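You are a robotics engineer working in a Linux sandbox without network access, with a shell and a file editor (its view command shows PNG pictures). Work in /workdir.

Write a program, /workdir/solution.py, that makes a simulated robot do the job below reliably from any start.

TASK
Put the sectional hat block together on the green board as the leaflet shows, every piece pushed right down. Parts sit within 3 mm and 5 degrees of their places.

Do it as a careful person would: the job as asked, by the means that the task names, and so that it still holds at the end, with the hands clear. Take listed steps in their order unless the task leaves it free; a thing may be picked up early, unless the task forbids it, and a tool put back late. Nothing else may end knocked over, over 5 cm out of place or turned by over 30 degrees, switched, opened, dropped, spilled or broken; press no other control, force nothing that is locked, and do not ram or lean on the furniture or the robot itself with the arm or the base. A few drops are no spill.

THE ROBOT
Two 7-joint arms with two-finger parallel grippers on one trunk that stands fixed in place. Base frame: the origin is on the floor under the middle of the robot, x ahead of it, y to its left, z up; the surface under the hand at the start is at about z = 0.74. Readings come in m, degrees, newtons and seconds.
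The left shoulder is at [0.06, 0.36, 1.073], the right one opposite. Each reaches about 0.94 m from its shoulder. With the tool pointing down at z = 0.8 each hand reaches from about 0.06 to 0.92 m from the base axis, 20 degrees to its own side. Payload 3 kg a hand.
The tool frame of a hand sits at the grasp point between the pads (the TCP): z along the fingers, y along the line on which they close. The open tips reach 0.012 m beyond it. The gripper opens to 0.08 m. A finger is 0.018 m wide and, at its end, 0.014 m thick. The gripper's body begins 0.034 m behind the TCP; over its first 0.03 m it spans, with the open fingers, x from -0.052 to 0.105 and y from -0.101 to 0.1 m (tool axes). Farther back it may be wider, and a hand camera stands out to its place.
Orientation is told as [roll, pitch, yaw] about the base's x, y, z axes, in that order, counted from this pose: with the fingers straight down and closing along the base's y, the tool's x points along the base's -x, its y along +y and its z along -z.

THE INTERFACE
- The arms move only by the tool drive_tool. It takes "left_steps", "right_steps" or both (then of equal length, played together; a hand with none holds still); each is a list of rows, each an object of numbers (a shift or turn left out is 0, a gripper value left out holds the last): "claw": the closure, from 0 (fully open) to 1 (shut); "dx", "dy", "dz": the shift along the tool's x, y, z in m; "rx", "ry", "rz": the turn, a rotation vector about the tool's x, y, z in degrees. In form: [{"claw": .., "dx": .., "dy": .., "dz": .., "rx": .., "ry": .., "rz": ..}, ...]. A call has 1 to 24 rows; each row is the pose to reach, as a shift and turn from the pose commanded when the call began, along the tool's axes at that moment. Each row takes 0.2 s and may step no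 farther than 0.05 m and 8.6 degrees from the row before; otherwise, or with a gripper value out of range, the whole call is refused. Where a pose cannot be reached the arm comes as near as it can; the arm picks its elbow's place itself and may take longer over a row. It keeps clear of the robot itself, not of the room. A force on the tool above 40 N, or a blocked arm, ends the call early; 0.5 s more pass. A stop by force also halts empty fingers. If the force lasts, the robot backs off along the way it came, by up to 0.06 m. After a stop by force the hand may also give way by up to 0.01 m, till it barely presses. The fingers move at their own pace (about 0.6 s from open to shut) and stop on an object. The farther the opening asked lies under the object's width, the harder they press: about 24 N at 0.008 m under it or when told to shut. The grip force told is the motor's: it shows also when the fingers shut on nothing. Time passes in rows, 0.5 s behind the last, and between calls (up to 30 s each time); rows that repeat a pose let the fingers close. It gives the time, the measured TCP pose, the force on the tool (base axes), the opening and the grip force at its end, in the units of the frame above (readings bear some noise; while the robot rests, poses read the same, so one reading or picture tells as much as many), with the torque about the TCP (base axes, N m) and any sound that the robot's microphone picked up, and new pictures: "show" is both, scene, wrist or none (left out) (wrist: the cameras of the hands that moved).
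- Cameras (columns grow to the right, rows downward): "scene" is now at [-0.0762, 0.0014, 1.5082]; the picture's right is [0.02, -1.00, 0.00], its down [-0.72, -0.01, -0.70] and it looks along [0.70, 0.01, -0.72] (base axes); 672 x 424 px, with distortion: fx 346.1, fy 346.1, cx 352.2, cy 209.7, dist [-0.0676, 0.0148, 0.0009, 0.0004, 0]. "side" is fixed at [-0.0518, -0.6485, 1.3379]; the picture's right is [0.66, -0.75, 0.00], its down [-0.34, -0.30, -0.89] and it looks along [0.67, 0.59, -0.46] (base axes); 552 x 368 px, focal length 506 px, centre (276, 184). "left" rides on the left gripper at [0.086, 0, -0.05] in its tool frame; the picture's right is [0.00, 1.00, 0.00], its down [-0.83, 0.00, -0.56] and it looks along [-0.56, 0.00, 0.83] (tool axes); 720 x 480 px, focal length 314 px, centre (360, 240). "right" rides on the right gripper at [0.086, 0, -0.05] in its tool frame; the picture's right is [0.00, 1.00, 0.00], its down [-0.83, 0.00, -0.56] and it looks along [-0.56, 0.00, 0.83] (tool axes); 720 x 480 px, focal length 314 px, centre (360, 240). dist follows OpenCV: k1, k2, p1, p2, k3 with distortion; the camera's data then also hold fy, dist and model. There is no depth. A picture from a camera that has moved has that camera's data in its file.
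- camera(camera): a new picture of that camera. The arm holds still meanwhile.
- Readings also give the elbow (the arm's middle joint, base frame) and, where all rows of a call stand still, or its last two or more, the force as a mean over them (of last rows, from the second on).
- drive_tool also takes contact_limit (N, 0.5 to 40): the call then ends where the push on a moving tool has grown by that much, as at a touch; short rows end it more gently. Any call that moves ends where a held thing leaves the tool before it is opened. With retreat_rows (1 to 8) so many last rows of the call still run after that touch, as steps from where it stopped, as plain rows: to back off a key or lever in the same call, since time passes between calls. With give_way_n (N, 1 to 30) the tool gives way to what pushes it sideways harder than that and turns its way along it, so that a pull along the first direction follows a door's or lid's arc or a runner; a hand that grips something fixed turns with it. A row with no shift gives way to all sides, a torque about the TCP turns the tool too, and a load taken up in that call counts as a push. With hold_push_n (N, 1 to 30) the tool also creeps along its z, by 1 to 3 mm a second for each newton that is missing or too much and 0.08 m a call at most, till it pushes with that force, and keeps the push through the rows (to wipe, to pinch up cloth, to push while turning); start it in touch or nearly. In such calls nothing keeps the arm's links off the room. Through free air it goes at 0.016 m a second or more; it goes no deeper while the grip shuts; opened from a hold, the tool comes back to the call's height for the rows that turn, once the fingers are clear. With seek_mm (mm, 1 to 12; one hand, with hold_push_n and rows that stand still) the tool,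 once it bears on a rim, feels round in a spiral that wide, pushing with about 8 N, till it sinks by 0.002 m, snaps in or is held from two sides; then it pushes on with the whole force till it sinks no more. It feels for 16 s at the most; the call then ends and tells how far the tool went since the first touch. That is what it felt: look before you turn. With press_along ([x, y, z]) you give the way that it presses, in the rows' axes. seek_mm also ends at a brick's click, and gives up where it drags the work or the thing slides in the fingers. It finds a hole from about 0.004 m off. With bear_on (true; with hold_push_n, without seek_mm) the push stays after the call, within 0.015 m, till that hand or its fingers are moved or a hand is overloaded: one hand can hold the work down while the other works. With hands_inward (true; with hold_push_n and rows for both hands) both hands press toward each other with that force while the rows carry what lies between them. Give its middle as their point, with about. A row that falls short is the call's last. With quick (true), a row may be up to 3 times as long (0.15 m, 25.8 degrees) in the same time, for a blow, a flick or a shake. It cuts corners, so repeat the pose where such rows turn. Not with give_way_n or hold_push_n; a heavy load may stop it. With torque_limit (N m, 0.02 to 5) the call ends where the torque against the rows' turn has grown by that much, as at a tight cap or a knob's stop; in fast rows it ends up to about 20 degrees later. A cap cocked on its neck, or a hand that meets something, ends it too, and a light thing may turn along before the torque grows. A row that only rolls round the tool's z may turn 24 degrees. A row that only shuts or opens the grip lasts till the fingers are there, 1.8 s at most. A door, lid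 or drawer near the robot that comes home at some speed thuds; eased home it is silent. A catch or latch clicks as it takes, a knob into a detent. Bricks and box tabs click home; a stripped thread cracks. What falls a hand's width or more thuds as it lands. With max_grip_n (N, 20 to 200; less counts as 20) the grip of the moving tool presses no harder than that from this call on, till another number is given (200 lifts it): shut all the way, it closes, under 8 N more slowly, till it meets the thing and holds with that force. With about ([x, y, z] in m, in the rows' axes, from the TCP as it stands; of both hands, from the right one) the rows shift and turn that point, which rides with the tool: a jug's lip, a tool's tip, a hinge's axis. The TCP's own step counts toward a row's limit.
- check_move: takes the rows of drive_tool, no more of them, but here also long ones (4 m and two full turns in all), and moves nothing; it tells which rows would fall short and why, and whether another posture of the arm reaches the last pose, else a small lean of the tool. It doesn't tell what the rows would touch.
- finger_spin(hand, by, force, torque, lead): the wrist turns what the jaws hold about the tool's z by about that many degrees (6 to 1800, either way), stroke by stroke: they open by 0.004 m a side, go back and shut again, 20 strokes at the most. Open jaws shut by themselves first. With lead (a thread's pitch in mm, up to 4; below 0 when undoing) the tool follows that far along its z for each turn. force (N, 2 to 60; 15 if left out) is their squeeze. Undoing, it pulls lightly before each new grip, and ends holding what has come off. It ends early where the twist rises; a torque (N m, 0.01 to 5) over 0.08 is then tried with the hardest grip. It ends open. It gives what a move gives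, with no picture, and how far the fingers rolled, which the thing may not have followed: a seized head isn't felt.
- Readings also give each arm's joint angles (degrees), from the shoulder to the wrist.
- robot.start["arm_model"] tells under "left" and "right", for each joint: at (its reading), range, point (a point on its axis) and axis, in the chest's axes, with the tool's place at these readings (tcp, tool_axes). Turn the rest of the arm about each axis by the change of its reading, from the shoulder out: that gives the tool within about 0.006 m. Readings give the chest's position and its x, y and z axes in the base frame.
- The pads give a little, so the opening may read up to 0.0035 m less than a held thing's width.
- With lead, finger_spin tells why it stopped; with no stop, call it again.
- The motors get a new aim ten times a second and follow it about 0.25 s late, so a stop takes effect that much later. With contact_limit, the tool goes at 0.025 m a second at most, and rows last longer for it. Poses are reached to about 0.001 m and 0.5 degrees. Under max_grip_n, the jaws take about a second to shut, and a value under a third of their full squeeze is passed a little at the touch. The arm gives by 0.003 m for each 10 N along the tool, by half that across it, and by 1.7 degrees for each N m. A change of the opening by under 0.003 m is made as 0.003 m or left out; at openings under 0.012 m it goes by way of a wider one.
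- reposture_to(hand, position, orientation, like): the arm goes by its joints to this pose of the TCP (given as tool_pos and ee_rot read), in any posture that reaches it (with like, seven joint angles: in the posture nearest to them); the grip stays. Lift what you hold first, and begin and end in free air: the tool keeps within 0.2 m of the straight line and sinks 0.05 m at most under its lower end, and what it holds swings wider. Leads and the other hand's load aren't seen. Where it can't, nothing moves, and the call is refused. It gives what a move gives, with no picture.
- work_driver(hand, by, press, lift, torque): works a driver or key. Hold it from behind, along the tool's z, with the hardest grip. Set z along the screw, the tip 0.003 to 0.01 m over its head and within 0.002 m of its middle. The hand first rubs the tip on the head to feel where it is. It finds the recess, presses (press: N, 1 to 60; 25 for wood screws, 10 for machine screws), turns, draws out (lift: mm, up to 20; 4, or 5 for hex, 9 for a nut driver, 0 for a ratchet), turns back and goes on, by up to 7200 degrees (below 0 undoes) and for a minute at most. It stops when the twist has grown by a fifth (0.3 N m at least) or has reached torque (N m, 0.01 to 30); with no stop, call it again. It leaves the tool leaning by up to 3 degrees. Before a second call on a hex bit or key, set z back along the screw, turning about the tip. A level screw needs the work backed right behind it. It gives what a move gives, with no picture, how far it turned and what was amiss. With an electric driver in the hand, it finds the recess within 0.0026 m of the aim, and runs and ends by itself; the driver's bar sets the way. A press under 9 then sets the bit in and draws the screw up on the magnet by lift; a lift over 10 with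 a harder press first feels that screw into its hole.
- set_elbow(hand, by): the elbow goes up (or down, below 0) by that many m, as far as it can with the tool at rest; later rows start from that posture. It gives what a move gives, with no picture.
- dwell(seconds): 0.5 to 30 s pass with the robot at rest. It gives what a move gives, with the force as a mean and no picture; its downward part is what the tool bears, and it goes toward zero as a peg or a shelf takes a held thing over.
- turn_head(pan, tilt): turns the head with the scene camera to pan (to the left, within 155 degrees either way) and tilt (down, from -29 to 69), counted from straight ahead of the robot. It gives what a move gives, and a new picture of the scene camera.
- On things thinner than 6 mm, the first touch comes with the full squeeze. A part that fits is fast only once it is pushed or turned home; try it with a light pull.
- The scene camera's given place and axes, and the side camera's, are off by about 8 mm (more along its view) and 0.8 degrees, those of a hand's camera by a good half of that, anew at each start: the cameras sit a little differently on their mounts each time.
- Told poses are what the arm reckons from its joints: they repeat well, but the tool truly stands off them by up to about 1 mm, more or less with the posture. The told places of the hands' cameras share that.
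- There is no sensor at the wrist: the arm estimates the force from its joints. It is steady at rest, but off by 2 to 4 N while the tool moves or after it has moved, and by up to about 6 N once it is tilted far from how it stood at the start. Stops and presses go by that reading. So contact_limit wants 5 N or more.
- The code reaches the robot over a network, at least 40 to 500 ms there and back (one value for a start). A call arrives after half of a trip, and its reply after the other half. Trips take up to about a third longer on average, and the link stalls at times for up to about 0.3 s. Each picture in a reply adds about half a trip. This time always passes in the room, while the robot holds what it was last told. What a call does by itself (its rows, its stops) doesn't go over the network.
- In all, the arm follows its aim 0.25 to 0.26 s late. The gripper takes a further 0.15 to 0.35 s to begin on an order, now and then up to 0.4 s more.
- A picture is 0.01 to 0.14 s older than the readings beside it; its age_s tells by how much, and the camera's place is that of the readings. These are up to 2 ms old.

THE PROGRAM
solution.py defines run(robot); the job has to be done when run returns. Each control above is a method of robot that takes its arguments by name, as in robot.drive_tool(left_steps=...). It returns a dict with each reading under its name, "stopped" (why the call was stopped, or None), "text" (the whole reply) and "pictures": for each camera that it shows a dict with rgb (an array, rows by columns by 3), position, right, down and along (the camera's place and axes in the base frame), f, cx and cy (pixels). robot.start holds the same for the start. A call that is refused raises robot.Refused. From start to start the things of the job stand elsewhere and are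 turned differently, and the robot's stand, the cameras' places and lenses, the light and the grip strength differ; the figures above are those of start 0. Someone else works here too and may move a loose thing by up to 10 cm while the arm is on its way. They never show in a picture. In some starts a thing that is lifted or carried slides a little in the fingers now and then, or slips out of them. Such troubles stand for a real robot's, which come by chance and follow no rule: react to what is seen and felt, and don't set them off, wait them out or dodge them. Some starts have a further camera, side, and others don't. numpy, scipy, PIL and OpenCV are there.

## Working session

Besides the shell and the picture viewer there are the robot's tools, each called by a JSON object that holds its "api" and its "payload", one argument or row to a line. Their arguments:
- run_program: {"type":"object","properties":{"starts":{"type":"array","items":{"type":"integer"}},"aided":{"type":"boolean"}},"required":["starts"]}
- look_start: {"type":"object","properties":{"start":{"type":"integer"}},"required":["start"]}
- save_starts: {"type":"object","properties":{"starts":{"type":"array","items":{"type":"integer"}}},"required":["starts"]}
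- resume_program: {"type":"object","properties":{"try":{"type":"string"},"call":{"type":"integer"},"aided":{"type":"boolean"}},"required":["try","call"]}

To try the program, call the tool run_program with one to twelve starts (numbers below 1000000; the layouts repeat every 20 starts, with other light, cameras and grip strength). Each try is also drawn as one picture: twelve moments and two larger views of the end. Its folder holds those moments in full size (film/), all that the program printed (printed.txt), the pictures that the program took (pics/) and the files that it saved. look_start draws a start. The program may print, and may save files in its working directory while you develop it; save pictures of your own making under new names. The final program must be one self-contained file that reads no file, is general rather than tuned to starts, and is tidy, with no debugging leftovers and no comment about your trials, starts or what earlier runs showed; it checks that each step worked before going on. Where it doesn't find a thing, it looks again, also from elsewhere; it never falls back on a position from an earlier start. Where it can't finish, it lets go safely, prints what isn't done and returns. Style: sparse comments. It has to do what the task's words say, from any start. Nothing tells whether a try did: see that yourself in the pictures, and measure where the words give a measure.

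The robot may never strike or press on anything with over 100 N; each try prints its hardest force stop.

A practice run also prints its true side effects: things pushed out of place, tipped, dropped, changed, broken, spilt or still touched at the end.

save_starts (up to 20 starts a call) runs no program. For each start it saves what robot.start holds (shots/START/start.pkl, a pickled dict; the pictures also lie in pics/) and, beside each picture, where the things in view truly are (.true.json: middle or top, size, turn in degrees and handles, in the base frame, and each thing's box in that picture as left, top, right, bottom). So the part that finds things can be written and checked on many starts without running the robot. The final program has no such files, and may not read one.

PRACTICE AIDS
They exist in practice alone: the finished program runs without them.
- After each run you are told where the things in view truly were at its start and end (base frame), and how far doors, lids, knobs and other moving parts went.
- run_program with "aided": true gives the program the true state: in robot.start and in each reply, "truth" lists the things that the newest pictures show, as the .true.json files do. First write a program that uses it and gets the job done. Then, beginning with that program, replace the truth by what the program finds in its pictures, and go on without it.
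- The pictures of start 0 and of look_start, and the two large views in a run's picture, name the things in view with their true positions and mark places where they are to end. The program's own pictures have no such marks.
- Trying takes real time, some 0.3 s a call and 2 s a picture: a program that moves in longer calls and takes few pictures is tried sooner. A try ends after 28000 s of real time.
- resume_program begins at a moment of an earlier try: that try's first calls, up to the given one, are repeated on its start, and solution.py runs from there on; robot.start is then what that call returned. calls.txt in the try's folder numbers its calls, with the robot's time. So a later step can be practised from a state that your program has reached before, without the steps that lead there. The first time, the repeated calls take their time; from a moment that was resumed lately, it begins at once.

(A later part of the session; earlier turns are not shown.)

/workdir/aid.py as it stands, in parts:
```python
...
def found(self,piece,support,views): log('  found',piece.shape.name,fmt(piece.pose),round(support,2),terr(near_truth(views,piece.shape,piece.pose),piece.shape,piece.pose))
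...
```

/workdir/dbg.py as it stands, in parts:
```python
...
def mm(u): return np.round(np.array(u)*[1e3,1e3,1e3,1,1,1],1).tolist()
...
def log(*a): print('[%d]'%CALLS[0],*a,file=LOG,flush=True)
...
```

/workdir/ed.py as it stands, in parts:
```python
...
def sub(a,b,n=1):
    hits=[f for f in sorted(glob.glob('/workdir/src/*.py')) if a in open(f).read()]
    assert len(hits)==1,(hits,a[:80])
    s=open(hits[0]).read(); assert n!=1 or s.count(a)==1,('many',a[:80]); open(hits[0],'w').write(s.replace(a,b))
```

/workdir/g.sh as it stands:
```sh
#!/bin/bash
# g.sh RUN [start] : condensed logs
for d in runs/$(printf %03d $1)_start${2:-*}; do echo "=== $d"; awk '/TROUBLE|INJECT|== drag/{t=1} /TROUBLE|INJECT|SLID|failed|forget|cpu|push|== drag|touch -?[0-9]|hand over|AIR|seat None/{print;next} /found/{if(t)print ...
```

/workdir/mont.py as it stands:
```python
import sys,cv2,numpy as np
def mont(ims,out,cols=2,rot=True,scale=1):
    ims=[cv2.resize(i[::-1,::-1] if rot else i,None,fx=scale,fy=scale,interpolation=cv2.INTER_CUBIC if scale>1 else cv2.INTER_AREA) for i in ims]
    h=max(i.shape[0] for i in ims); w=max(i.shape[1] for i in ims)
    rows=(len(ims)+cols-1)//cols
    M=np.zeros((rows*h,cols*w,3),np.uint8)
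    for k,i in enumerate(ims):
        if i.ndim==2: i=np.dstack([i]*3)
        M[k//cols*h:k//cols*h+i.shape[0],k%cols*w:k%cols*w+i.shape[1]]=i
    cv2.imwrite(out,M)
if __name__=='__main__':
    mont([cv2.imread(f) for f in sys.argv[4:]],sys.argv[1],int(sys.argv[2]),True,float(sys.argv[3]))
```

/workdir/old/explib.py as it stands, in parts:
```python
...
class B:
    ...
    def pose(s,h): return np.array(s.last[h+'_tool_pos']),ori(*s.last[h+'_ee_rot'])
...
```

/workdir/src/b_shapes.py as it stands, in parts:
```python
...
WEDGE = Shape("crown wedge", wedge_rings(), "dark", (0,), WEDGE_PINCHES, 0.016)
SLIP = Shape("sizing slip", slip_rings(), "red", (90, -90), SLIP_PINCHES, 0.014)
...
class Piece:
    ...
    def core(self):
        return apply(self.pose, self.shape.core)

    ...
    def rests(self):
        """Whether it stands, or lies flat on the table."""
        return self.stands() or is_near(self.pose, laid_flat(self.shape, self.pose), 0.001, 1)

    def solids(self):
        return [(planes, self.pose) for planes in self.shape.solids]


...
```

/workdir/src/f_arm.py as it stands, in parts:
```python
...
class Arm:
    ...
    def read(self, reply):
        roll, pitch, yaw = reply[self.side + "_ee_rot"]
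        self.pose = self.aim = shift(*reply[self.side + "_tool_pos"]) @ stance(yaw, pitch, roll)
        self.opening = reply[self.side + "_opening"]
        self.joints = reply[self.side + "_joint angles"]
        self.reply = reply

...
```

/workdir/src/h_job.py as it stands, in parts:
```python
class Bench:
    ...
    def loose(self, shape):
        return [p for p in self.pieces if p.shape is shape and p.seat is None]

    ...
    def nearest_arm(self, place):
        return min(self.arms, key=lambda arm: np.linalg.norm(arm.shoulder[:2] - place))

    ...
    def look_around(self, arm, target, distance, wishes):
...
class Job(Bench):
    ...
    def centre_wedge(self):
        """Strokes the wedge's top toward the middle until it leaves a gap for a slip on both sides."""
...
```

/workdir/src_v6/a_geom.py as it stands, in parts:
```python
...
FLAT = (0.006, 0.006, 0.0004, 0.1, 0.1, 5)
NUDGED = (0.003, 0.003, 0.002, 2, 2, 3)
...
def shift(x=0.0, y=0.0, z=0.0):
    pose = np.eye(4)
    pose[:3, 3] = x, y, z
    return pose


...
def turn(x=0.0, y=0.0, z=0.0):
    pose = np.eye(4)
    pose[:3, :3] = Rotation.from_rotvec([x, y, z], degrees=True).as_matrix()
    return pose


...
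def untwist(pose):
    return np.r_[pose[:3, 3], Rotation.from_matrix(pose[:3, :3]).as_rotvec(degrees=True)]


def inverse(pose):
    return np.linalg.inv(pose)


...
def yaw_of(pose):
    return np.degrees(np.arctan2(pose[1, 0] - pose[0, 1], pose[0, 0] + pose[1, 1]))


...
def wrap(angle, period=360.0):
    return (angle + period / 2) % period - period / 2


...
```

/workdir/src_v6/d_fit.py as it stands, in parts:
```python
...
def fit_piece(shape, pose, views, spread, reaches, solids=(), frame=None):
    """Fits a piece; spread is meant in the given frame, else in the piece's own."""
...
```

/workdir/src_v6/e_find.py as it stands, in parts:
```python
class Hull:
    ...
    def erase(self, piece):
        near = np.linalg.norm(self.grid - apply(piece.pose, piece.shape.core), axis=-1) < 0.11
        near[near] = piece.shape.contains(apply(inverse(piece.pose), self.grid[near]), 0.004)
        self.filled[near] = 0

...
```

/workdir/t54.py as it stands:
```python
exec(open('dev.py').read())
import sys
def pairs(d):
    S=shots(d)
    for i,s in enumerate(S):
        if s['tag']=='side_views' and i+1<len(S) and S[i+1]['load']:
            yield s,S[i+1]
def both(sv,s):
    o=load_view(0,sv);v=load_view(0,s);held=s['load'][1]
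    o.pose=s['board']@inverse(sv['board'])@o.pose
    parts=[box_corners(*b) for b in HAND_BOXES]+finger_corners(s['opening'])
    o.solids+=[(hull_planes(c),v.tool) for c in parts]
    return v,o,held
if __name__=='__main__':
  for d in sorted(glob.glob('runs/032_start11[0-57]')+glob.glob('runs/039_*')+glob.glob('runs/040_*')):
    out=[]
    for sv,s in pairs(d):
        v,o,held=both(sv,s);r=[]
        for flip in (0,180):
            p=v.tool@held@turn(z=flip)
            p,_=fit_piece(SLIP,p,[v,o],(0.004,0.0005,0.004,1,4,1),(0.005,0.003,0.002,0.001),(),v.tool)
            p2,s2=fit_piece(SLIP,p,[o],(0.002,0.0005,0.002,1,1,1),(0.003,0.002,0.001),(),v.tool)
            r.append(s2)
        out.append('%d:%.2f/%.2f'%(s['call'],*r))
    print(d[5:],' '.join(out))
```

```bash
cd /workdir && cat t55.py; echo ------; cat t57.py; echo ------; cat dev.py; echo -----; cat t_p2.py; W=200 ./g.sh 40 123; W=200 ./g.sh 40 124; W=200 ./g.sh 40 129
```

```text
exec(open('t54.py').read().split("if __name__")[0])
def excess(view,pose,solids=()):
    ms=match_piece(view,SLIP,pose,0.003,solids)
    if not ms: return None
    m=ms[0];eye=apply(inverse(pose),view.pose[:3,3])
    e=dots(m.pixels-view.project(apply(pose,m.points)),m.normals)
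    rows=pose_rows(view,pose,m.points,m.normals)
    P=m.points;r=[]
    for sel,ax in (((P[:,1]>.06)&(P[:,2]>.012)&(P[:,2]<.06),1),((P[:,1]<-.06)&(P[:,2]>.012)&(P[:,2]<.06),1),((P[:,2]>.0745)&(np.abs(P[:,1])<.05),2),((P[:,2]<.0005)&(np.abs(P[:,1])<.06),2)):
        sel=sel&(m.strength>.4)
        r.append(np.median(e[sel]/np.abs(rows[sel,ax]))*1e3 if sel.sum()>3 else np.nan)
    return eye,r
if __name__=='__main__':
  for d in sorted(glob.glob('runs/039_*')+glob.glob('runs/040_*')):
    for sv,s in pairs(d):
        v,o,held=both(sv,s)
        p,_=fit_piece(SLIP,v.tool@held,[v,o],(0.004,0.0005,0.004,1,4,1),(0.005,0.003,0.002,0.001),(),v.tool)
        eye,r=excess(o,p)
        print(d[-3:],s['call'],(eye*1e3).round(),'len %.1f h %.1f'%(r[0]+r[1],r[2]+r[3]),np.round(r,1))
------
exec(open('t55.py').read().split("if __name__")[0])
import re
for d in sorted(glob.glob('runs/02[68]*')+glob.glob('runs/03[02]*')+glob.glob('runs/040*')):
    L=open(d+'/log.txt').read()
    F=re.findall(r'\[(\d+)\]   found sizing slip \((\S+) (\S+) (\S+)\) yaw (\S+) tilt (\S+) (\S+) (\S+)',L)
    F=[f for f in F if abs(float(f[6]))>20]
    if not F: continue
    S=shots(d)
    for f in F[:7]:
        c=int(f[0]);x,y,z,yaw,tx,ty=map(float,f[1:7])
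        p=flat_pose(x/1e3,y/1e3,z/1e3,yaw)@turn(tx,ty)
        V=[s for s in S if s['call']<=c and s['tag']=='scan'][-5:];views=[load_view(0,s) for s in V]
        sol=[q for a,b,k in V[-1]['pieces'] for q in Piece(SH[a],b).solids()]
        r=[]
        for flip in (0,180):
            q=p@turn(z=flip);q,s=fit_piece(SLIP,q,views,FLAT if z<745 and abs(ty)>85 else NUDGED,(0.004,0.003,0.002,0.002),sol,shift(*apply(q,SLIP.core)))
            E=[]
            for v in views:
                for m in match_piece(v,SLIP,q,0.003,sol):
                    e=dots(m.pixels-v.project(apply(q,m.points)),m.normals);k=(np.abs(m.points[:,1])>.062)&(m.strength>.5)
                    E+=list(e[k])
            r+=[s,np.mean(np.minimum(np.abs(E),1.5)),q[2,3]*1e3]
        print(d[5:],c,'ty %.0f'%ty,'as found %.2f e%.2f z%.1f  flipped %.2f e%.2f z%.1f'%tuple(r))
------
import glob,pickle,time,json
exec(''.join(open(f).read() for f in sorted(glob.glob('/workdir/src/*.py'))))
exec(open('/workdir/dbg.py').read())
from mont import mont
def load_view(run,s):
    base=s['file'][:-4]
    j=json.load(open(base+'.json'));j['rgb']=cv2.imread(base+'.png')[...,::-1]
    v=View(j,s['mount'],s.get('balance',1.0));v.tool=s['tool'];v.truth=s['truth'];v.meta=s
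    for c in finger_corners(s['opening']): v.solids.append((hull_planes(c+0.0015*np.sign(c-c.mean(0))),v.tool))
    v.fingers=finger_mask(v,s['opening'])
    return v
def finger_mask(v,o):
    M=np.zeros(v.rgb.shape[:2],np.uint8)
    for c in finger_corners(o):
        cv2.fillConvexPoly(M,cv2.convexHull(v.project(apply(v.tool,c+.003*np.sign(c-c.mean(0)))).round().astype(np.int32)),1)
    return M
def shots(run):
    S=pickle.load(open(run+'/shots.pkl','rb'))
    F=[f for f in glob.glob(run+'/pics/*.png') if f.endswith(('left.png','right.png')) and '/000_' not in f]
    F.sort(key=lambda f:int(f.split('/')[-1].split('_')[0]))
    for s,f in zip(S,F[len(F)-len(S):] if len(F)>len(S) else F): s['file']=f
    S=[s for s in S if 'file' in s]
    if 'balance' not in S[0]:
        for side in ('left','right'):
            b=[q['board'] for q in S if q['side']==side and q['board'] is not None]
            if not b: continue
            bal=table_tint([load_view(0,s) for s in S if s['side']==side and s['tag']=='find_board'],b[0])
            for s in S:
                if s['side']==side: s['balance']=bal
    return S
def R(n,st='*'): return glob.glob('/workdir/runs/%03d_start%s'%(n,st))[0]
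def log(*a): print(*a)
def draw(view,items,scale=2,gamma=0.8):
    im=(255*np.clip(view.rgb[...,::-1]/255,0,1)**gamma).astype(np.uint8)
    im=cv2.resize(im,None,fx=scale,fy=scale,interpolation=cv2.INTER_CUBIC)
    for shape,pose in items:
        if shape is None: P=apply(pose,LINE_POINTS)
        elif isinstance(shape,np.ndarray): P=apply(pose,shape)
        else: P=apply(pose,shape.points[vis(shape,apply(inverse(pose),view.pose[:3,3]))])
        for u in (view.project(P)+.5)*scale-.5:
            cv2.circle(im,tuple(np.round(u*16).astype(int)),12,(255,255,0),-1,cv2.LINE_AA,4)
    return im
def all_truth(S):
    T={}
    for s in S:
        for t in s['truth'] or []:
            if t['name'] in SH and not any(t['name']==u['name'] and np.linalg.norm(np.subtract(t['centre'],u['centre']))<.01 for u in T.values()): T[len(T)]=t
    return [Piece(SH[t['name']],truth_pose(t)) for t in T.values()]
def label_image(v,pieces):
    L=np.full(v.rgb.shape[:2],255,np.uint8)
    for k in np.argsort([-np.linalg.norm(p.pose[:3,3]-v.pose[:3,3]) for p in pieces]):
        p=pieces[k]
        if ((p.pose[:3,3]-v.pose[:3,3])@v.pose[:3,2])<.05: continue
        for part in (brim_parts(p.shape.rings.shape[1]//2) if len(p.shape.solids)>1 else [slice(None)]):
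            px=v.project(apply(p.pose,p.shape.rings[:,part].reshape(-1,3)))
            cv2.fillConvexPoly(L,cv2.convexHull(px.round().astype(np.int32)),int(k))
    for c in finger_corners(v.meta['opening']):
        px=v.project(apply(v.tool,c+.003*np.sign(c-c.mean(0))));cv2.fillConvexPoly(L,cv2.convexHull(px.round().astype(np.int32)),254)
    return L

def vis(shape,eye):
    r=shape.visible(eye);return r[0] if isinstance(r,tuple) else r
-----
exec(open('dev.py').read())
import sys
class Rob: pass
def job_at(run,st,call):
    S=pickle.load(open(R(run,st)+'/shots.pkl','rb'))
    r=Rob();r.start=pickle.load(open(f'shots/{int(st)%20}/start.pkl','rb'))
    job=Job(r);s=[s for s in S if s['call']<=call][-1]
    for a in job.arms: a.board=[q['board'] for q in S if q['side']==a.side and q['board'] is not None][-1]
    job.board=job.arms[1].board
    job.pieces=[Piece(SH[a],b,c) for a,b,c in s['pieces']]
    return job
if __name__=='__main__':
  for st_,call,sh in (('6',263,WEDGE),('12',282,WEDGE),('13',226,SIDE)):
    job=job_at(22,st_,call)
    p=[p for p in job.pieces if p.shape is sh and p.seat is None][0];seat=job.open_seats(sh)[0]
    print(st_,fmt(p.pose),seat)
    for a in job.arms:
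        t=pick_costs(a,job.relief(),sh,p.pose);g=seat_pose(a.board,sh,seat);q=place_costs(a,job.relief(p),sh,g,sh.drop)
        print(a.side,'pick',np.isfinite(t).sum(),t.min(),'place',np.isfinite(q).sum(),q.min(), release_height(job.relief(p),g@sh.grasps,sh.widths).min())
=== runs/040_start123
[81] TROUBLE the long brim is no longer in its place 
[93]   found long brim (594.7 396.2 739.7) yaw 88.3 tilt -0.0 -0.0 0.73 none
[284] == wedge seat None right cost 9.9 G [0, -8, 57] ax 0 tool [93, -12, -1] skew 0  from (766.4 -421.9 740.0) yaw -177.2 tilt -0.0 -0.0
[299]   held [-0.1, -0.0, -0.1, -0.0, 0.3, -0.0] 0.01 [6.5, -0.5, 20.9, 1.6, 10.8, -0.6] 0.87 SLID
[320] TROUBLE the wedge slipped  
[332]   found wedge (473.3 19.2 739.8) yaw -149.4 tilt -0.0 0.0 0.78 none
[345] TROUBLE the wedge slipped  
[355]   found wedge (537.1 19.7 757.8) yaw 179.0 tilt -0.0 85.4 0.78 none
[368] TROUBLE the wedge slipped  
[378]   found wedge (427.2 -46.5 762.3) yaw -104.6 tilt 90.0 -0.1 0.83 none
[378] == wedge seat None right cost 15.9 G [0, 0, 57] ax 0 tool [165, -11, -41] skew 0  from (427.2 -46.5 762.3) yaw -104.6 tilt 90.0 -0.1
[417]   held [0.1, -0.0, -0.0, -0.0, 0.2, 0.0] 0.26 [-0.7, 0.0, 5.1, 0.0, 0.2, 0.1] 0.71 SLID
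[436]   touch 1.1 F [1.6, 2.5, 2.9] open 0.0 t 855
[443]   touch 1.2 F [1.6, 2.7, 0.5] open 0.0 t 868
[472] TROUBLE the sizing slip slipped  
[485]   found sizing slip (689.9 105.2 833.7) yaw -88.6 tilt 0.5 88.6 0.66 none
[487] == sizing slip seat 90 left cost 50.4 G [-10, 30, 37] ax 2 tool [1, -1, 0] skew 0 AIR (420.0 36.5 826.3) yaw -90.0 tilt -0.0 45.0 from (689.9 105.2 833.7) yaw -88.6 tilt 0.5 88.6
[500] TROUBLE the sizing slip slipped  
[511]   found sizing slip (688.9 287.1 742.6) yaw -88.4 tilt -0.0 90.0 0.74 none
[513] == sizing slip seat -90 left cost 45.5 G [-10, 0, 37] ax 2 tool [2, 0, 0] skew 0 AIR (435.1 39.7 823.1) yaw -85.0 tilt -9.4 45.3 from (688.9 287.1 742.6) yaw -88.4 tilt -0.0 90.0
[527]   hand over 10.0 gap 7.0 [180.  45.  -0.]
[610] cpu 208.12338096300002 seated 11
=== runs/040_start124
[96]   held [0.0, -0.0, -0.2, -0.1, -1.5, -0.3] 0.56 [0.0, -0.0, -0.3, -0.1, -1.5, -0.2] 0.64 SLID
[183]   held [0.2, -0.2, 0.3, 0.3, -0.0, -0.4] 0.22 [1.4, 0.0, 3.9, -0.1, 0.2, -0.1] 0.77 SLID
[253] TROUBLE the right hand did not get through: stopped in row 15 (right hand): the force on the tool passed its limit at 40 N (the readings are from after the stop); the commanded pose is now the m
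[266]   found side (669.1 -444.7 740.1) yaw -1.3 tilt 0.0 0.0 0.85 none
[266] == side seat None right cost 5.2 G [9, 0, 52] ax 1 tool [-1, 0, 0] skew 0  from (669.1 -444.7 740.1) yaw -1.3 tilt 0.0 0.0
[280]   held [0.2, -0.1, 0.1, -0.0, -0.5, -0.2] 0.03 [8.1, -0.0, 19.6, 0.1, 2.4, -0.6] 0.94 SLID
[393] TROUBLE the sizing slip slipped  
[403]   found sizing slip (575.3 -211.7 738.8) yaw 82.2 tilt -0.2 49.3 0.77 none
[405] == drag sizing slip right [-0.097 -0.026  0.   ] 0.5 from (575.3 -211.7 738.8) yaw 82.2 tilt -0.2 49.3
[409]   touch -15.0 F [-0.2, 1.3, 2.3] open 0.0 t 790
[423]   found sizing slip (569.3 -253.4 742.8) yaw 91.3 tilt 0.0 90.0 0.7 none
[425] == drag sizing slip right [-0.052 -0.03   0.   ] 0.1 from (569.3 -253.4 742.8) yaw 91.3 tilt 0.0 90.0
[428]   touch -0.2 F [-0.2, 0.8, 1.6] open 0.0 t 860
[442]   found sizing slip (555.3 -264.1 742.7) yaw 88.1 tilt 0.0 90.0 0.74 none
[444] == sizing slip seat -90 right cost 46.5 G [-10, 0, 37] ax 2 tool [-2, 0, 0] skew 0 AIR (435.1 -39.7 823.1) yaw 85.0 tilt 9.4 45.3 from (555.3 -264.1 742.7) yaw 88.1 tilt 0.0 90.0
[458]   held [0.0, 0.1, 0.0, -0.0, -0.3, -0.2] 0.72 [-3.0, -0.1, 0.4, 0.0, 0.3, 0.1] 0.82 SLID
[458]   hand over 11.8 gap 3.3 [-180.  -45.   -0.]
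[483]   held [-0.0, 0.1, -0.1, 0.1, 0.1, 0.0] 0.43 [2.6, -0.1, 3.6, 0.0, 0.2, -0.0] 0.6 SLID
[516] TROUBLE the sizing slip did not go down 
[520]   held [0.0, 0.0, -0.2, 0.0, 1.1, -0.1] 0.4 [0.2, 0.3, -1.1, 2.3, 2.5, 0.4] 0.8 SLID
[553]   found sizing slip (371.4 -30.4 741.6) yaw -149.8 tilt -0.0 90.0 0.79 none
[556] == sizing slip seat -90 right cost 45.5 G [-10, 0, 37] ax 2 tool [120, 0, 0] skew 0 AIR (435.1 -39.7 823.1) yaw 85.0 tilt 9.4 45.3 from (371.4 -30.4 741.6) yaw -149.8 tilt -0.0 90.0
[572]   held [-0.0, 0.0, 0.1, 0.2, -0.0, -0.0] 0.73 [-3.0, -0.1, 0.5, 0.2, 0.6, 0.3] 0.84 SLID
[572]   hand over 11.8 gap 3.5 [-179.  -45.    0.]
[590] TROUBLE the sizing slip slipped  
[601]   found sizing slip (415.0 142.2 742.5) yaw 163.3 tilt -0.0 90.0 0.81 none
[605] == sizing slip seat -90 right cost 45.5 G [-10, 0, 37] ax 2 tool [73, 0, 0] skew 0 AIR (435.1 -39.7 823.1) yaw 85.0 tilt 9.4 45.3 from (415.0 142.2 742.5) yaw 163.3 tilt -0.0 90.0
[622]   held [-0.0, -0.1, 0.1, -0.0, -0.3, -0.1] 0.74 [-3.1, -0.3, 0.5, -0.3, 0.3, 0.1] 0.83 SLID
[622]   hand over 11.6 gap 3.7 [-180.  -45.   -0.]
[671] cpu 268.847297755 seated 11
=== runs/040_start129
[55] TROUBLE the long brim is no longer in its place 
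[68]   found long brim (614.3 290.9 739.4) yaw -90.5 tilt 0.0 -0.0 0.87 none
[188] TROUBLE the end slipped  
[200]   found end (433.6 -48.6 814.7) yaw 1.8 tilt 170.1 -58.6 0.85 none
[200] == drag end left [0.026 0.097 0.   ] 0.0 from (433.6 -48.6 814.7) yaw 1.8 tilt 170.1 -58.6
[203]   touch 0.5 F [0.1, -1.1, 0.3] open 0.0 t 456
[215]   found end (454.3 13.6 815.1) yaw 128.1 tilt 23.8 -178.4 0.87 none
[215] == drag end left [0.   0.06 0.  ] 0.0 from (454.3 13.6 815.1) yaw 128.1 tilt 23.8 -178.4
[218]   touch 0.4 F [0.3, -1.7, 0.1] open 0.0 t 500
[230]   found end (455.7 44.3 815.1) yaw -151.7 tilt -96.3 -152.0 0.86 none
[230] == drag end left [0.   0.03 0.  ] 0.0 from (455.7 44.3 815.1) yaw -151.7 tilt -96.3 -152.0
[233]   touch 0.3 F [0.6, -1.4, 0.5] open 0.0 t 541
[245]   found end (455.9 69.4 815.0) yaw 12.3 tilt -164.7 72.5 0.91 none
[245] == drag end left [ 0.021 -0.021  0.   ] 0.0 from (455.9 69.4 815.0) yaw 12.3 tilt -164.7 72.5
[248]   touch 0.5 F [0.7, -1.7, 1.0] open 0.0 t 582
[261]   found end (452.4 72.8 814.9) yaw 149.0 tilt -7.8 -179.8 0.84 none
[261] == drag end left [ 0.008 -0.029  0.   ] 0.0 from (452.4 72.8 814.9) yaw 149.0 tilt -7.8 -179.8
[264]   touch 0.6 F [-0.6, -1.6, -0.1] open 9.3 t 625
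[276]   found end (453.1 71.5 814.9) yaw 127.1 tilt 27.1 -177.9 0.84 none
[276] == drag end left [0.008 0.029 0.   ] 0.0 from (453.1 71.5 814.9) yaw 127.1 tilt 27.1 -177.9
[279]   touch 0.6 F [-0.3, -1.6, 1.3] open 0.0 t 665
[291]   found end (459.4 93.8 814.9) yaw -59.2 tilt -176.2 -36.8 0.89 none
[291] == drag end left [0.029 0.008 0.   ] 0.0 from (459.4 93.8 814.9) yaw -59.2 tilt -176.2 -36.8
[294]   touch 0.5 F [0.8, -1.6, 0.0] open 0.0 t 706
[306]   found end (459.9 93.2 814.9) yaw -78.2 tilt -168.0 -64.6 0.83 none
[306] == drag end left [-0.026 -0.015  0.   ] 0.0 from (459.9 93.2 814.9) yaw -78.2 tilt -168.0 -64.6
[309]   touch 0.6 F [0.0, -2.2, 0.7] open 0.0 t 745
[321]   found end (438.8 79.8 814.9) yaw -70.3 tilt -172.3 -51.9 0.88 none
[321] == drag end left [ 0.03  -0.052  0.   ] 0.0 from (438.8 79.8 814.9) yaw -70.3 tilt -172.3 -51.9
[324]   touch 0.5 F [-0.4, -0.4, 0.9] open 0.0 t 786
[337]   found end (435.0 84.5 814.4) yaw 136.8 tilt -8.8 -179.8 0.82 none
[337] == drag end left [ 0.016 -0.058  0.   ] 0.0 from (435.0 84.5 814.4) yaw 136.8 tilt -8.8 -179.8
[340]   touch 1.0 F [0.9, -1.5, 0.8] open 0.0 t 829
[352]   found end (435.2 83.5 814.5) yaw 143.2 tilt -18.7 -179.0 0.83 none
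[352] == drag end left [0.008 0.029 0.   ] 0.0 from (435.2 83.5 814.5) yaw 143.2 tilt -18.7 -179.0
[355]   touch 0.9 F [1.1, -0.7, 0.9] open 0.0 t 869
[367]   found end (442.3 106.2 814.8) yaw -22.4 tilt -175.2 41.1 0.86 none
[367] == drag end left [-0.026 -0.015  0.   ] 0.0 from (442.3 106.2 814.8) yaw -22.4 tilt -175.2 41.1
[370]   touch 0.3 F [0.5, -1.5, 0.6] open 0.0 t 910
[383]   found end (426.5 95.5 814.9) yaw -93.3 tilt -166.6 -68.0 0.88 none
[383] TROUBLE no hand can get at the end 
[393]   found end (426.6 95.4 814.9) yaw -113.0 tilt -152.5 -95.6 0.83 none
[393] TROUBLE no hand can get at the end 
[403]   found end (426.7 95.5 814.7) yaw -90.2 tilt -168.4 -63.4 0.84 none
[403] TROUBLE no hand can get at the end 
[420]   found end (426.7 95.5 814.7) yaw -114.4 tilt -151.4 -97.4 0.86 none
[420] TROUBLE no hand can get at the end 
[430]   found end (426.6 95.5 814.8) yaw -144.2 tilt -121.2 -133.1 0.84 none
[430] TROUBLE no hand can get at the end 
[441]   found end (426.7 95.6 814.8) yaw -93.1 tilt -166.7 -67.8 0.86 none
[441] TROUBLE no hand can get at the end 
[452]   found end (426.7 95.6 814.6) yaw -81.1 tilt -172.9 -50.0 0.8 none
[452] TROUBLE no hand can get at the end 
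[469]   found end (426.6 95.5 814.7) yaw -105.3 tilt -158.6 -85.1 0.83 none
[469] TROUBLE no hand can get at the end 
[479]   found end (426.7 95.5 814.7) yaw -93.7 tilt -166.4 -68.6 0.83 none
[479] TROUBLE no hand can get at the end 
[490]   found end (426.7 95.6 814.7) yaw -159.8 tilt -102.1 -148.2 0.84 none
[490] TROUBLE no hand can get at the end 
[500]   found end (426.6 95.7 814.8) yaw -91.9 tilt -167.5 -66.0 0.84 none
[500] TROUBLE no hand can get at the end 
[517]   found end (426.6 95.5 814.8) yaw -93.3 tilt -166.7 -67.9 0.87 none
[517] TROUBLE no hand can get at the end 
[518] cpu 182.86596414000002 seated 4
```

```bash
cd /workdir && sed -i '1s/.*/exec(open("dev.py").read())/' t57.py && timeout 550 python t57.py
```

```text
026_start18 510 ty 82 as found 0.83 e0.30 z770.7  flipped 0.74 e0.57 z770.4
026_start7 542 ty 74 as found 0.64 e0.24 z742.2  flipped 0.47 e0.82 z744.0
026_start7 562 ty 69 as found 0.66 e0.25 z739.9  flipped 0.53 e0.60 z742.1
026_start7 583 ty 90 as found 0.83 e0.27 z742.6  flipped 0.62 e0.73 z742.8
028_start59 414 ty 90 as found 0.83 e0.32 z742.7  flipped 0.63 e0.75 z742.9
028_start59 449 ty 90 as found 0.90 e0.27 z742.8  flipped 0.67 e0.71 z743.0
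028_start59 474 ty 90 as found 0.91 e0.17 z743.1  flipped 0.68 e0.88 z743.3
028_start59 517 ty 90 as found 0.88 e0.15 z742.9  flipped 0.65 e0.75 z743.1
028_start59 547 ty 90 as found 0.88 e0.18 z742.9  flipped 0.65 e0.75 z743.1
028_start59 590 ty 90 as found 0.88 e0.17 z742.9  flipped 0.64 e0.76 z743.0
028_start59 633 ty 90 as found 0.88 e0.20 z742.9  flipped 0.64 e0.82 z743.2
030_start59 657 ty 90 as found 0.75 e0.74 z742.6  flipped 0.81 e0.29 z742.6
030_start59 674 ty -90 as found 0.80 e0.30 z742.9  flipped 0.76 e0.54 z742.9
032_start110 404 ty 90 as found 0.74 e0.62 z742.7  flipped 0.78 e0.31 z742.8
032_start110 440 ty 90 as found 0.73 e0.67 z742.4  flipped 0.80 e0.45 z742.7
032_start110 457 ty 90 as found 0.70 e0.61 z742.2  flipped 0.67 e0.55 z742.2
032_start110 474 ty 90 as found 0.74 e0.80 z742.3  flipped 0.77 e0.46 z742.5
032_start110 494 ty 90 as found 0.76 e0.74 z742.5  flipped 0.78 e0.32 z742.7
032_start110 517 ty 90 as found 0.75 e0.95 z742.4  flipped 0.78 e0.29 z742.7
032_start110 538 ty 90 as found 0.76 e0.70 z742.5  flipped 0.78 e0.35 z742.7
032_start111 359 ty -91 as found 0.85 e0.19 z835.1  flipped 0.77 e0.73 z834.9
032_start111 378 ty -68 as found 0.89 e0.16 z788.8  flipped 0.79 e0.35 z789.9
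032_start114 388 ty 90 as found 0.00 enan z743.0  flipped 0.00 enan z743.0
032_start117 399 ty 90 as found 0.70 e0.63 z742.8  flipped 0.75 e0.29 z742.8
032_start117 418 ty 90 as found 0.71 e0.80 z742.8  flipped 0.78 e0.24 z742.7
032_start117 437 ty -90 as found 0.80 e0.23 z743.0  flipped 0.73 e0.49 z743.0
040_start123 485 ty 89 as found 0.71 e0.74 z836.0  flipped 0.79 e0.29 z836.1
040_start123 511 ty 90 as found 0.73 e0.63 z742.8  flipped 0.77 e0.22 z742.8
040_start124 403 ty 49 as found 0.75 e0.92 z740.1  flipped 0.81 e0.47 z740.3
040_start124 423 ty 90 as found 0.70 e0.67 z743.0  flipped 0.71 e0.70 z742.9
040_start124 442 ty 90 as found 0.73 e0.78 z742.9  flipped 0.73 e0.65 z742.8
040_start124 553 ty 90 as found 0.74 e0.84 z741.7  flipped 0.77 e0.45 z742.1
040_start124 601 ty 90 as found 0.76 e0.79 z742.6  flipped 0.81 e0.37 z742.5
numpy/_core/fromnumeric.py:3860: RuntimeWarning: Mean of empty slice.
  return _methods._mean(a, axis=axis, dtype=dtype,
numpy/_core/_methods.py:144: RuntimeWarning: invalid value encountered in scalar divide
  ret = ret.dtype.type(ret / rcount)
```

```bash
cd /workdir && cat ed.py && cat > e9.py <<'EOF'
from ed import sub
sub('''            if support > enough:
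                self.pieces.append(Piece(shape, pose))
                hull.erase(self.pieces[-1])
''','''            if support > enough:
                self.pieces.append(Piece(shape, pose))
                hull.erase(self.pieces[-1])
''')
sub('''    def search(self, place):
''','''    def settle_face(self, piece):
        """Tells the long face of a fallen slip from its short one, which takes a look straight at it."""
        arm, (x, y, z) = self.nearest_arm(piece.core()[:2]), piece.pose[:3, 0] * np.sign(piece.pose[2, 0])
        yaw, tilt = np.degrees([np.arctan2(-y, -x) if z < 0.99 else 0, np.arccos(min(z, 1))])
        views = self.look_around(arm, piece.core(), 0.19, [(yaw * arm.sign, 22 - tilt)])
        fits = [fit_piece(SLIP, piece.pose @ turn(z=flip), views, FLAT if piece.rests() else NUDGED,
                          (0.004, 0.002, 0.001, 0.001), self.solids(piece), shift(*piece.core())) for flip in (0, 180)]
        log("  face", [round(support, 2) for _, support in fits], [mm(untwist(inverse(piece.pose) @ pose))[:3] for pose, _ in fits])
        if fits[1][1] > fits[0][1]:
            piece.pose = piece.pose @ turn(z=180)

    def search(self, place):
''')
sub('''        if shape is SLIP:
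            self.centre_wedge()
''','''        if shape is SLIP:
            self.centre_wedge()
            for piece in self.loose(SLIP):
                if abs(piece.pose[2, 0]) > 0.4:
                    self.settle_face(piece)
''')
sub('''    angle = wrap(yaw_of(inverse(seat) @ pose), 180 if shape is WEDGE else 360)
''','''    angle = wrap(yaw_of(inverse(seat) @ pose), 180 if shape in (WEDGE, SLIP) else 360)
''')
EOF
PYTHONPATH=. python e9.py && grep -n "" runs/040_start124/log.txt | sed -n '/\[393\]/,/\[460\]/p' | cut -c1-220 | head -40; python mkres.py 40 124 442
```

```text
import glob
def sub(a,b,n=1):
    hits=[f for f in sorted(glob.glob('/workdir/src/*.py')) if a in open(f).read()]
    assert len(hits)==1,(hits,a[:80])
    s=open(hits[0]).read(); assert n!=1 or s.count(a)==1,('many',a[:80]); open(hits[0],'w').write(s.replace(a,b))
147:[393]    stop: stopped in row 5 (right hand): the held thing left the tool; the commanded pose is now the measured one
148:[393] TROUBLE the sizing slip slipped out of the fingers 
149:[403]   found sizing slip (575.3 -211.7 738.8) yaw 82.2 tilt -0.2 49.3 0.77 none
150:[405]   wedge aside -2.0 0.64
151:[405] == drag sizing slip right [-0.097 -0.026  0.   ] 0.5 from (575.3 -211.7 738.8) yaw 82.2 tilt -0.2 49.3
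152:[407]    short: right hand out of reach, approached as far as the arm can: row 1
153:[409]   touch -15.0 F [-0.2, 1.3, 2.3] open 0.0 t 790
154:[410]   dragged [20.8, -96.7, 43.0, -0.1, -0.1, 0.1] F [2.7, 1.1, 2.0] open 0.0 t 795
155:[422]    short: right hand out of reach, approached as far as the arm can: row 1
156:[423]   found sizing slip (569.3 -253.4 742.8) yaw 91.3 tilt 0.0 90.0 0.7 none
157:[425]   wedge aside -2.4 0.63
158:[425] == drag sizing slip right [-0.052 -0.03   0.   ] 0.1 from (569.3 -253.4 742.8) yaw 91.3 tilt 0.0 90.0
159:[428]    stop: stopped in row 11 (right hand): the force on the tool changed by as much as was asked; the commanded pose now lies on the row's line, as far along as 
160:[428]   touch -0.2 F [-0.2, 0.8, 1.6] open 0.0 t 860
161:[429]   dragged [58.3, 0.0, -0.0, -0.0, -0.2, -0.0] F [1.7, 3.0, 8.2] open 0.0 t 863
162:[441]    short: right hand out of reach, approached as far as the arm can: row 1
163:[442]   found sizing slip (555.3 -264.1 742.7) yaw 88.1 tilt 0.0 90.0 0.74 none
164:[444]   wedge aside -2.5 0.69
165:[444] == sizing slip seat -90 right cost 46.5 G [-10, 0, 37] ax 2 tool [-2, 0, 0] skew 0 AIR (435.1 -39.7 823.1) yaw 85.0 tilt 9.4 45.3 from (555.3 -264.1 742.7) yaw 88.1 tilt 0.0 90.0
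166:[447]   pre [0.2, 2.1, 0.3, 0.0, 0.0, -0.0] 0.89
167:[449]   pre [0.6, 3.0, 0.4, -0.1, -0.0, -0.0] 0.7
168:[454]   shut [0.4, 0.1, 0.4, -0.2, -0.1, -0.5] 0.71 0.0738
169:[458]   held [0.0, 0.1, 0.0, -0.0, -0.3, -0.2] 0.72 [-3.0, -0.1, 0.4, 0.0, 0.3, 0.1] 0.82 SLID
170:[458]   hand over 11.8 gap 3.3 [-180.  -45.   -0.]
171:[460]    short: left hand out of reach, approached as far as the arm can: row 1
[('sizing slip', '(555.3 -264.1 742.7) yaw 88.1 tilt 0.0 90.0', None)]
```

```bash
cd /workdir && cat > e9.py <<'EOF'
from ed import sub
sub('''        if fits[1][1] > fits[0][1]:
            piece.pose = piece.pose @ turn(z=180)
''','''        piece.pose = max(fits, key=lambda found: found[1])[0]
''')
EOF
PYTHONPATH=. python e9.py && python mkres.py 40 124 442
```

```text
[('sizing slip', '(555.3 -264.1 742.7) yaw 88.1 tilt 0.0 90.0', None)]
```

{"api": "resume_program", "payload": {
  "try": "040_start124",
  "call": 442
}}

```text
start 124: the program ran to its end; ended at 1040 s after 73 calls; force stops 1, the hardest at 40 N; side effects: none; picture: runs/041_start124/film.png
truly, at the start (base frame, m): long brim piece middle [0.609, 0.163, 0.752], turned 0.0 degrees; short brim piece middle [0.59, 0.25, 0.752], turned 90.0 degrees; crown end piece middle [0.515, -0.246, 0.777], turned -92.0 degrees; crown side piece middle [0.662, -0.228, 0.777], turned -105.0 degrees; sizing slip middle [0.542, -0.437, 0.782], turned -114.0 degrees; long brim piece middle [0.586, 0.342, 0.752], turned 2.0 degrees; short brim piece middle [0.621, 0.431, 0.752], turned 87.0 degrees; crown end piece middle [0.524, -0.329, 0.777], turned -96.0 degrees; crown side piece middle [0.671, -0.445, 0.777], turned -91.0 degrees; sizing slip middle [0.527, -0.47, 0.782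], turned -114.0 degrees; crown wedge middle [0.662, -0.365, 0.777], turned 16.0 degrees; slip holder middle [0.534, -0.454, 0.751], turned -114.0 degrees
truly, at the end (base frame, m): long brim piece middle [0.506, -0.03, 0.77], turned 90.0 degrees; short brim piece middle [0.592, 0.067, 0.77], turned 90.0 degrees; crown end piece middle [0.592, -0.089, 0.795], turned -90.0 degrees; crown side piece middle [0.639, -0.03, 0.795], turned -90.0 degrees; sizing slip middle [0.59, -0.056, 0.795], turned -90.0 degrees; long brim piece middle [0.678, -0.03, 0.77], turned -90.0 degrees; short brim piece middle [0.592, -0.126, 0.77], turned -90.0 degrees; crown end piece middle [0.591, 0.029, 0.795], turned 90.0 degrees; crown side piece middle [0.545, -0.029, 0.795], turned 90.0 degrees; sizing slip middle [0.59, -0.003, 0.795], turned 90.0 degrees; crown wedge middle [0.592, -0.03, 0.795], turned 90.0 degrees; yellow felt flower middle [0.505, 0.53, 0.746], turned -67.0 degrees; slip holder middle [0.534, -0.454, 0.751], turned -114.0 degrees; red felt flower middle [0.505, 0.615, 0.746], turned -90.0 degrees; blue felt flower middle [0.59, 0.53, 0.746], turned -21.0 degrees; pink felt flower middle [0.59, 0.615, 0.746], turned -44.0 degrees
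The hat block is together.
```

```bash
cd /workdir && cut -c1-200 runs/041_start124/log.txt | grep -v verify; python -c "print(open('show.py').read())"
```

```text
[444]   wedge aside -2.3 0.66
[446]   face [np.float64(0.79), np.float64(0.93)] [[-0.0, -0.8, 0.0], [-0.1, 0.7, 0.1]]
[446] == sizing slip seat -90 right cost 46.5 G [10, 0, 37] ax 2 tool [-2, 0, 0] skew 0 AIR (435.1 -39.7 823.1) yaw -95.0 tilt -9.4 -45.3 from (554.7 -264.0 742.8) yaw -91.9 tilt -0.0 -90.0
[449]   pre [0.0, -0.4, 0.0, 0.1, -0.0, -0.0] 0.93
[451]   pre [-0.2, -0.7, -0.1, 0.0, -0.0, -0.0] 0.88
[456]   shut [0.3, -0.0, -0.6, 0.0, -0.0, -0.2] 0.9 0.0738
[460]   held [0.1, 0.0, 0.2, 0.2, -0.0, -0.0] 0.85 [0.1, 0.1, 0.2, 0.2, -0.0, 0.0] 0.86 
[460]   hand over 10.6 gap 5.7 [-180.  -45.   -0.]
[462]    short: left hand out of reach, approached as far as the arm can: row 1
[464]    short: left hand out of reach, approached as far as the arm can: row 1
[466]   pre [-1.3, 0.4, 0.6, 0.6, 0.2, 0.5] 0.67
[471]   shut [-0.1, -0.1, -0.1, -0.0, -0.3, -0.8] 0.42 0.0051
[475]    short: right hand out of reach, approached as far as the arm can: row 1
[476]   held [-0.0, -0.1, 0.2, 0.5, -0.7, -0.6] 0.84 [-8.0, -0.2, 0.6, 0.4, -0.0, -0.6] 0.88 
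[480]    short: left hand out of reach, approached as far as the arm can: row 1
[486]   held [0.1, 0.0, -0.3, 0.2, 0.6, 0.1] 0.65 [3.2, 0.1, -0.1, 0.2, 0.3, 0.0] 0.79 SLID
[486]   board [-0.1, 0.5, -0.0, -0.0, -0.0, 0.0] 0.46
[491]   held [0.0, -0.0, -0.3, -0.2, -0.1, -0.0] 0.72 [0.5, 0.1, -0.8, -0.2, -0.5, -0.1] 0.75 
[491]   board [0.0, 0.5, -0.0, -0.0, -0.0, 0.0] 0.45
[495]   down early 14.3 [0.2, -0.2, 13.8, -0.0, -0.1, -0.0] F [1.2, 1.1, -0.1] open 5.1 t 1000
[501]   press 0.2 F [-0.3, 1.4, 5.4] open 0.0 t 1009
[504]   inspect [-0.8, -0.1, 0.0, -0.0, -0.0, 0.6] 0.51
[508]    short: right hand out of reach, approached as far as the arm can: row 1
[513]    short: right hand out of reach, approached as far as the arm can: row 1
[515] cpu 6.659987859 seated 11
exec(open('/workdir/dev.py').read())
import sys
# show.py RUN START call... (prefix o for overlays, e.g. o120)
S=shots(R(int(sys.argv[1]),sys.argv[2]));ims=[]
for a in sys.argv[3:]:
    for s in S:
        if s['call']==int(a.lstrip('o')):
            v=load_view(0,s);it=[]
            if a[0]=='o':
                if s['load']: it.append((SH[s['load'][0]],v.tool@s['load'][1]))
                else: it+=[(SH[a],b) for a,b,c in s['pieces']]
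            ims.append(draw(v,it,1.25 if len(sys.argv)<8 else .85))
            if v.truth and s['load']:
                p=v.tool@s['load'][1];print(a,fmt(p),[(t['centre'],t['yaw'],t['tilt'],t['foot_top_z']) for t in v.truth if t['name']==s['load'][0] and np.linalg.norm(np.array(t['centre'])-p[:3,3])<.1])
mont(ims,'/workdir/tmp/m.png',2 if len(ims)<5 else 3,True,1)
```

```bash
cd /workdir && sed -n '/^\[23[0-9]\]/,/^\[28[0-9]\]/p' runs/040_start124/log.txt | cut -c1-260; awk '$1>=245 && $1<=256' runs/040_start124/joints.txt; awk '$1>=248 && $1<=254' runs/040_start124/calls.txt | cut -c1-200
```

```text
[231]   pre [0.1, -0.6, -0.4, 0.0, 0.0, -0.6] 0.8
[236]   shut [0.2, 0.0, 0.2, 0.2, 0.0, 0.3] 0.65 0.0516
[239]   held [0.1, -0.0, 0.0, -0.1, 0.1, -0.1] 0.76 [0.2, -0.0, 0.0, -0.1, 0.1, -0.1] 0.76 
[239]   board [0.3, -0.7, -0.1, 0.0, -0.0, 0.2] 0.44
[241]   down early 0.0 [0.2, -0.6, 0.4, -0.1, 0.1, -0.1] F [-1.3, -0.9, 4.4] open 51.6 t 449
[247]   press -0.3 F [-2.1, -1.5, 7.9] open 0.0 t 459
[250]   inspect [-0.0, -0.2, 0.0, 0.0, 0.0, 0.0] 0.54
[250] == crown side piece seat 180 right cost 3.8 G [2, 0, 57] ax 0 tool [-91, 24, -1] skew 0  from (669.0 -445.0 740.1) yaw -1.4 tilt -0.0 -0.0
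[253]    stop: stopped in row 15 (right hand): the force on the tool passed its limit at 40 N (the readings are from after the stop); the commanded pose is now the m
[253] TROUBLE the right hand did not get through: stopped in row 15 (right hand): the force on the tool passed its limit at 40 N (the readings are from after the stop); the commanded pose is now the measured one 
[266]   found crown side piece (669.1 -444.7 740.1) yaw -1.3 tilt 0.0 0.0 0.85 none
[266] == crown side piece seat None right cost 5.2 G [9, 0, 52] ax 1 tool [-1, 0, 0] skew 0  from (669.1 -444.7 740.1) yaw -1.3 tilt 0.0 0.0
[269]   pre [-0.6, 0.1, 0.0, -0.0, -0.0, -0.0] 0.81
[271]   pre [-0.7, 0.2, -0.1, -0.0, -0.0, 0.1] 0.75
[276]   shut [-0.2, -0.2, -0.3, 0.1, -0.2, 0.1] 0.71 0.0459
[280]   held [0.2, -0.1, 0.1, -0.0, -0.5, -0.2] 0.03 [8.1, -0.0, 19.6, 0.1, 2.4, -0.6] 0.94 SLID
245 drive r [635, -30, 870] [0, 0, 90] [19, 34, 12, 101, -10, 45, -54] el [286, -264, 1288]
246 drive r [635, -30, 870] [0, 0, 90] [19, 34, 12, 101, -10, 45, -54] el [286, -264, 1288]
247 drive r [635, -31, 844] [0, 0, 90] [19, 37, 12, 101, -11, 43, -53] el [295, -261, 1276]
248 drive r [634, -30, 867] [0, 0, 90] [19, 35, 12, 101, -10, 45, -54] el [287, -264, 1287]
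249 drive r [636, 5, 926] [0, 10, 90] [26, 36, 10, 88, -16, 64, -47] el [279, -236, 1281]
251 drive r [637, 5, 1006] [0, 10, 90] [26, 31, 11, 84, -14, 72, -49] el [262, -244, 1302]
252 drive r [656, -244, 1005] [9, 2, -11] [12, 13, -3, 112, 12, 54, 13] el [210, -333, 1362]
253 drive r [673, -446, 971] [0, 24, -91] [0, 22, -15, 105, 32, 64, 60] el [252, -382, 1336]
254 drive r [673, -446, 1012] [0, 24, -91] [0, 19, -16, 103, 30, 68, 62] el [238, -383, 1346]
255 drive r [685, -454, 980] [0, 10, -30] [0, 25, -11, 96, 9, 69, 16] el [268, -376, 1324]
248 459.8 s drive_tool
249 461.7 s drive_tool
250 461.9 s camera
251 464.5 s drive_tool
252 468.5 s drive_tool
253 472.1 s drive_tool
254 473.8 s drive_tool
```

```bash
cd /workdir && ls runs/040_start124/ runs/040_start124/film | head -40; ls shots/4 shots/4/pics; python - <<'EOF'
import json,glob
for f in glob.glob('shots/4/pics/*.true.json')[:1]:
    T=json.load(open(f))
    T=T if isinstance(T,list) else T.get('things',T)
    for t in T: print(t if 'piece' not in t['name'] else t['name'])
EOF
```

```text
runs/040_start124/:
calls.txt
film
film.png
joints.txt
log.txt
pics
printed.txt
shots.pkl
solution.py

runs/040_start124/film:
00_0s.png
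01_37s.png
02_112s.png
03_158s.png
04_222s.png
05_312s.png
06_479s.png
07_660s.png
08_851s.png
09_1027s.png
10_1301s.png
11_1449s.png
shots/4:
pics
start.pkl

shots/4/pics:
000_left.json
000_left.png
000_left.true.json
000_right.json
000_right.png
000_right.true.json
000_scene.json
000_scene.png
000_scene.true.json
000_side.json
000_side.png
000_side.true.json
long brim piece
short brim piece
crown end piece
crown side piece
{'name': 'sizing slip', 'centre': [0.542, -0.437, 0.782], 'size': [0.006, 0.143, 0.075], 'yaw': -114.0, 'tilt': 0, 'foot_top_z': [0.745, 0.82], 'box': [346, 256, 437, 311]}
long brim piece
short brim piece
crown end piece
crown side piece
{'name': 'sizing slip', 'centre': [0.527, -0.47, 0.782], 'size': [0.006, 0.143, 0.075], 'yaw': -114.0, 'tilt': 0, 'foot_top_z': [0.745, 0.82], 'box': [355, 270, 450, 327]}
{'name': 'crown wedge', 'centre': [0.662, -0.365, 0.777], 'size': [0.046, 0.048, 0.075], 'yaw': 16.0, 'tilt': 0, 'foot_top_z': [0.74, 0.815], 'box': [389, 212, 426, 262]}
{'name': 'slip holder', 'centre': [0.534, -0.454, 0.751], 'size': [0.062, 0.09, 0.022], 'yaw': -114.0, 'tilt': 0, 'foot_top_z': [0.74, 0.762], 'box': [371, 306, 434, 332]}
{'name': 'leaflet', 'centre': [0.835, 0.17, 0.873], 'size': [0.42, 0.193, 0.265], 'yaw': -86.0, 'tilt': 0, 'foot_top_z': [0.74, 1.005], 'box': [215, 45, 372, 182]}
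{'name': 'leaflet', 'centre': [0.826, -0.32, 0.873], 'size': [0.42, 0.193, 0.265], 'yaw': 90.0, 'tilt': 0, 'foot_top_z': [0.74, 1.005], 'box': [352, 79, 552, 288]}
```

```bash
cd /workdir && python - <<'EOF'
import cv2,glob,numpy as np
a=cv2.imread(glob.glob('shots/4/pics/*scene.png')[0]);print(a.shape)
cv2.imwrite('tmp/a.png',cv2.resize(a,None,fx=2,fy=2,interpolation=cv2.INTER_CUBIC))
EOF
```

```text
(424, 672, 3)
```

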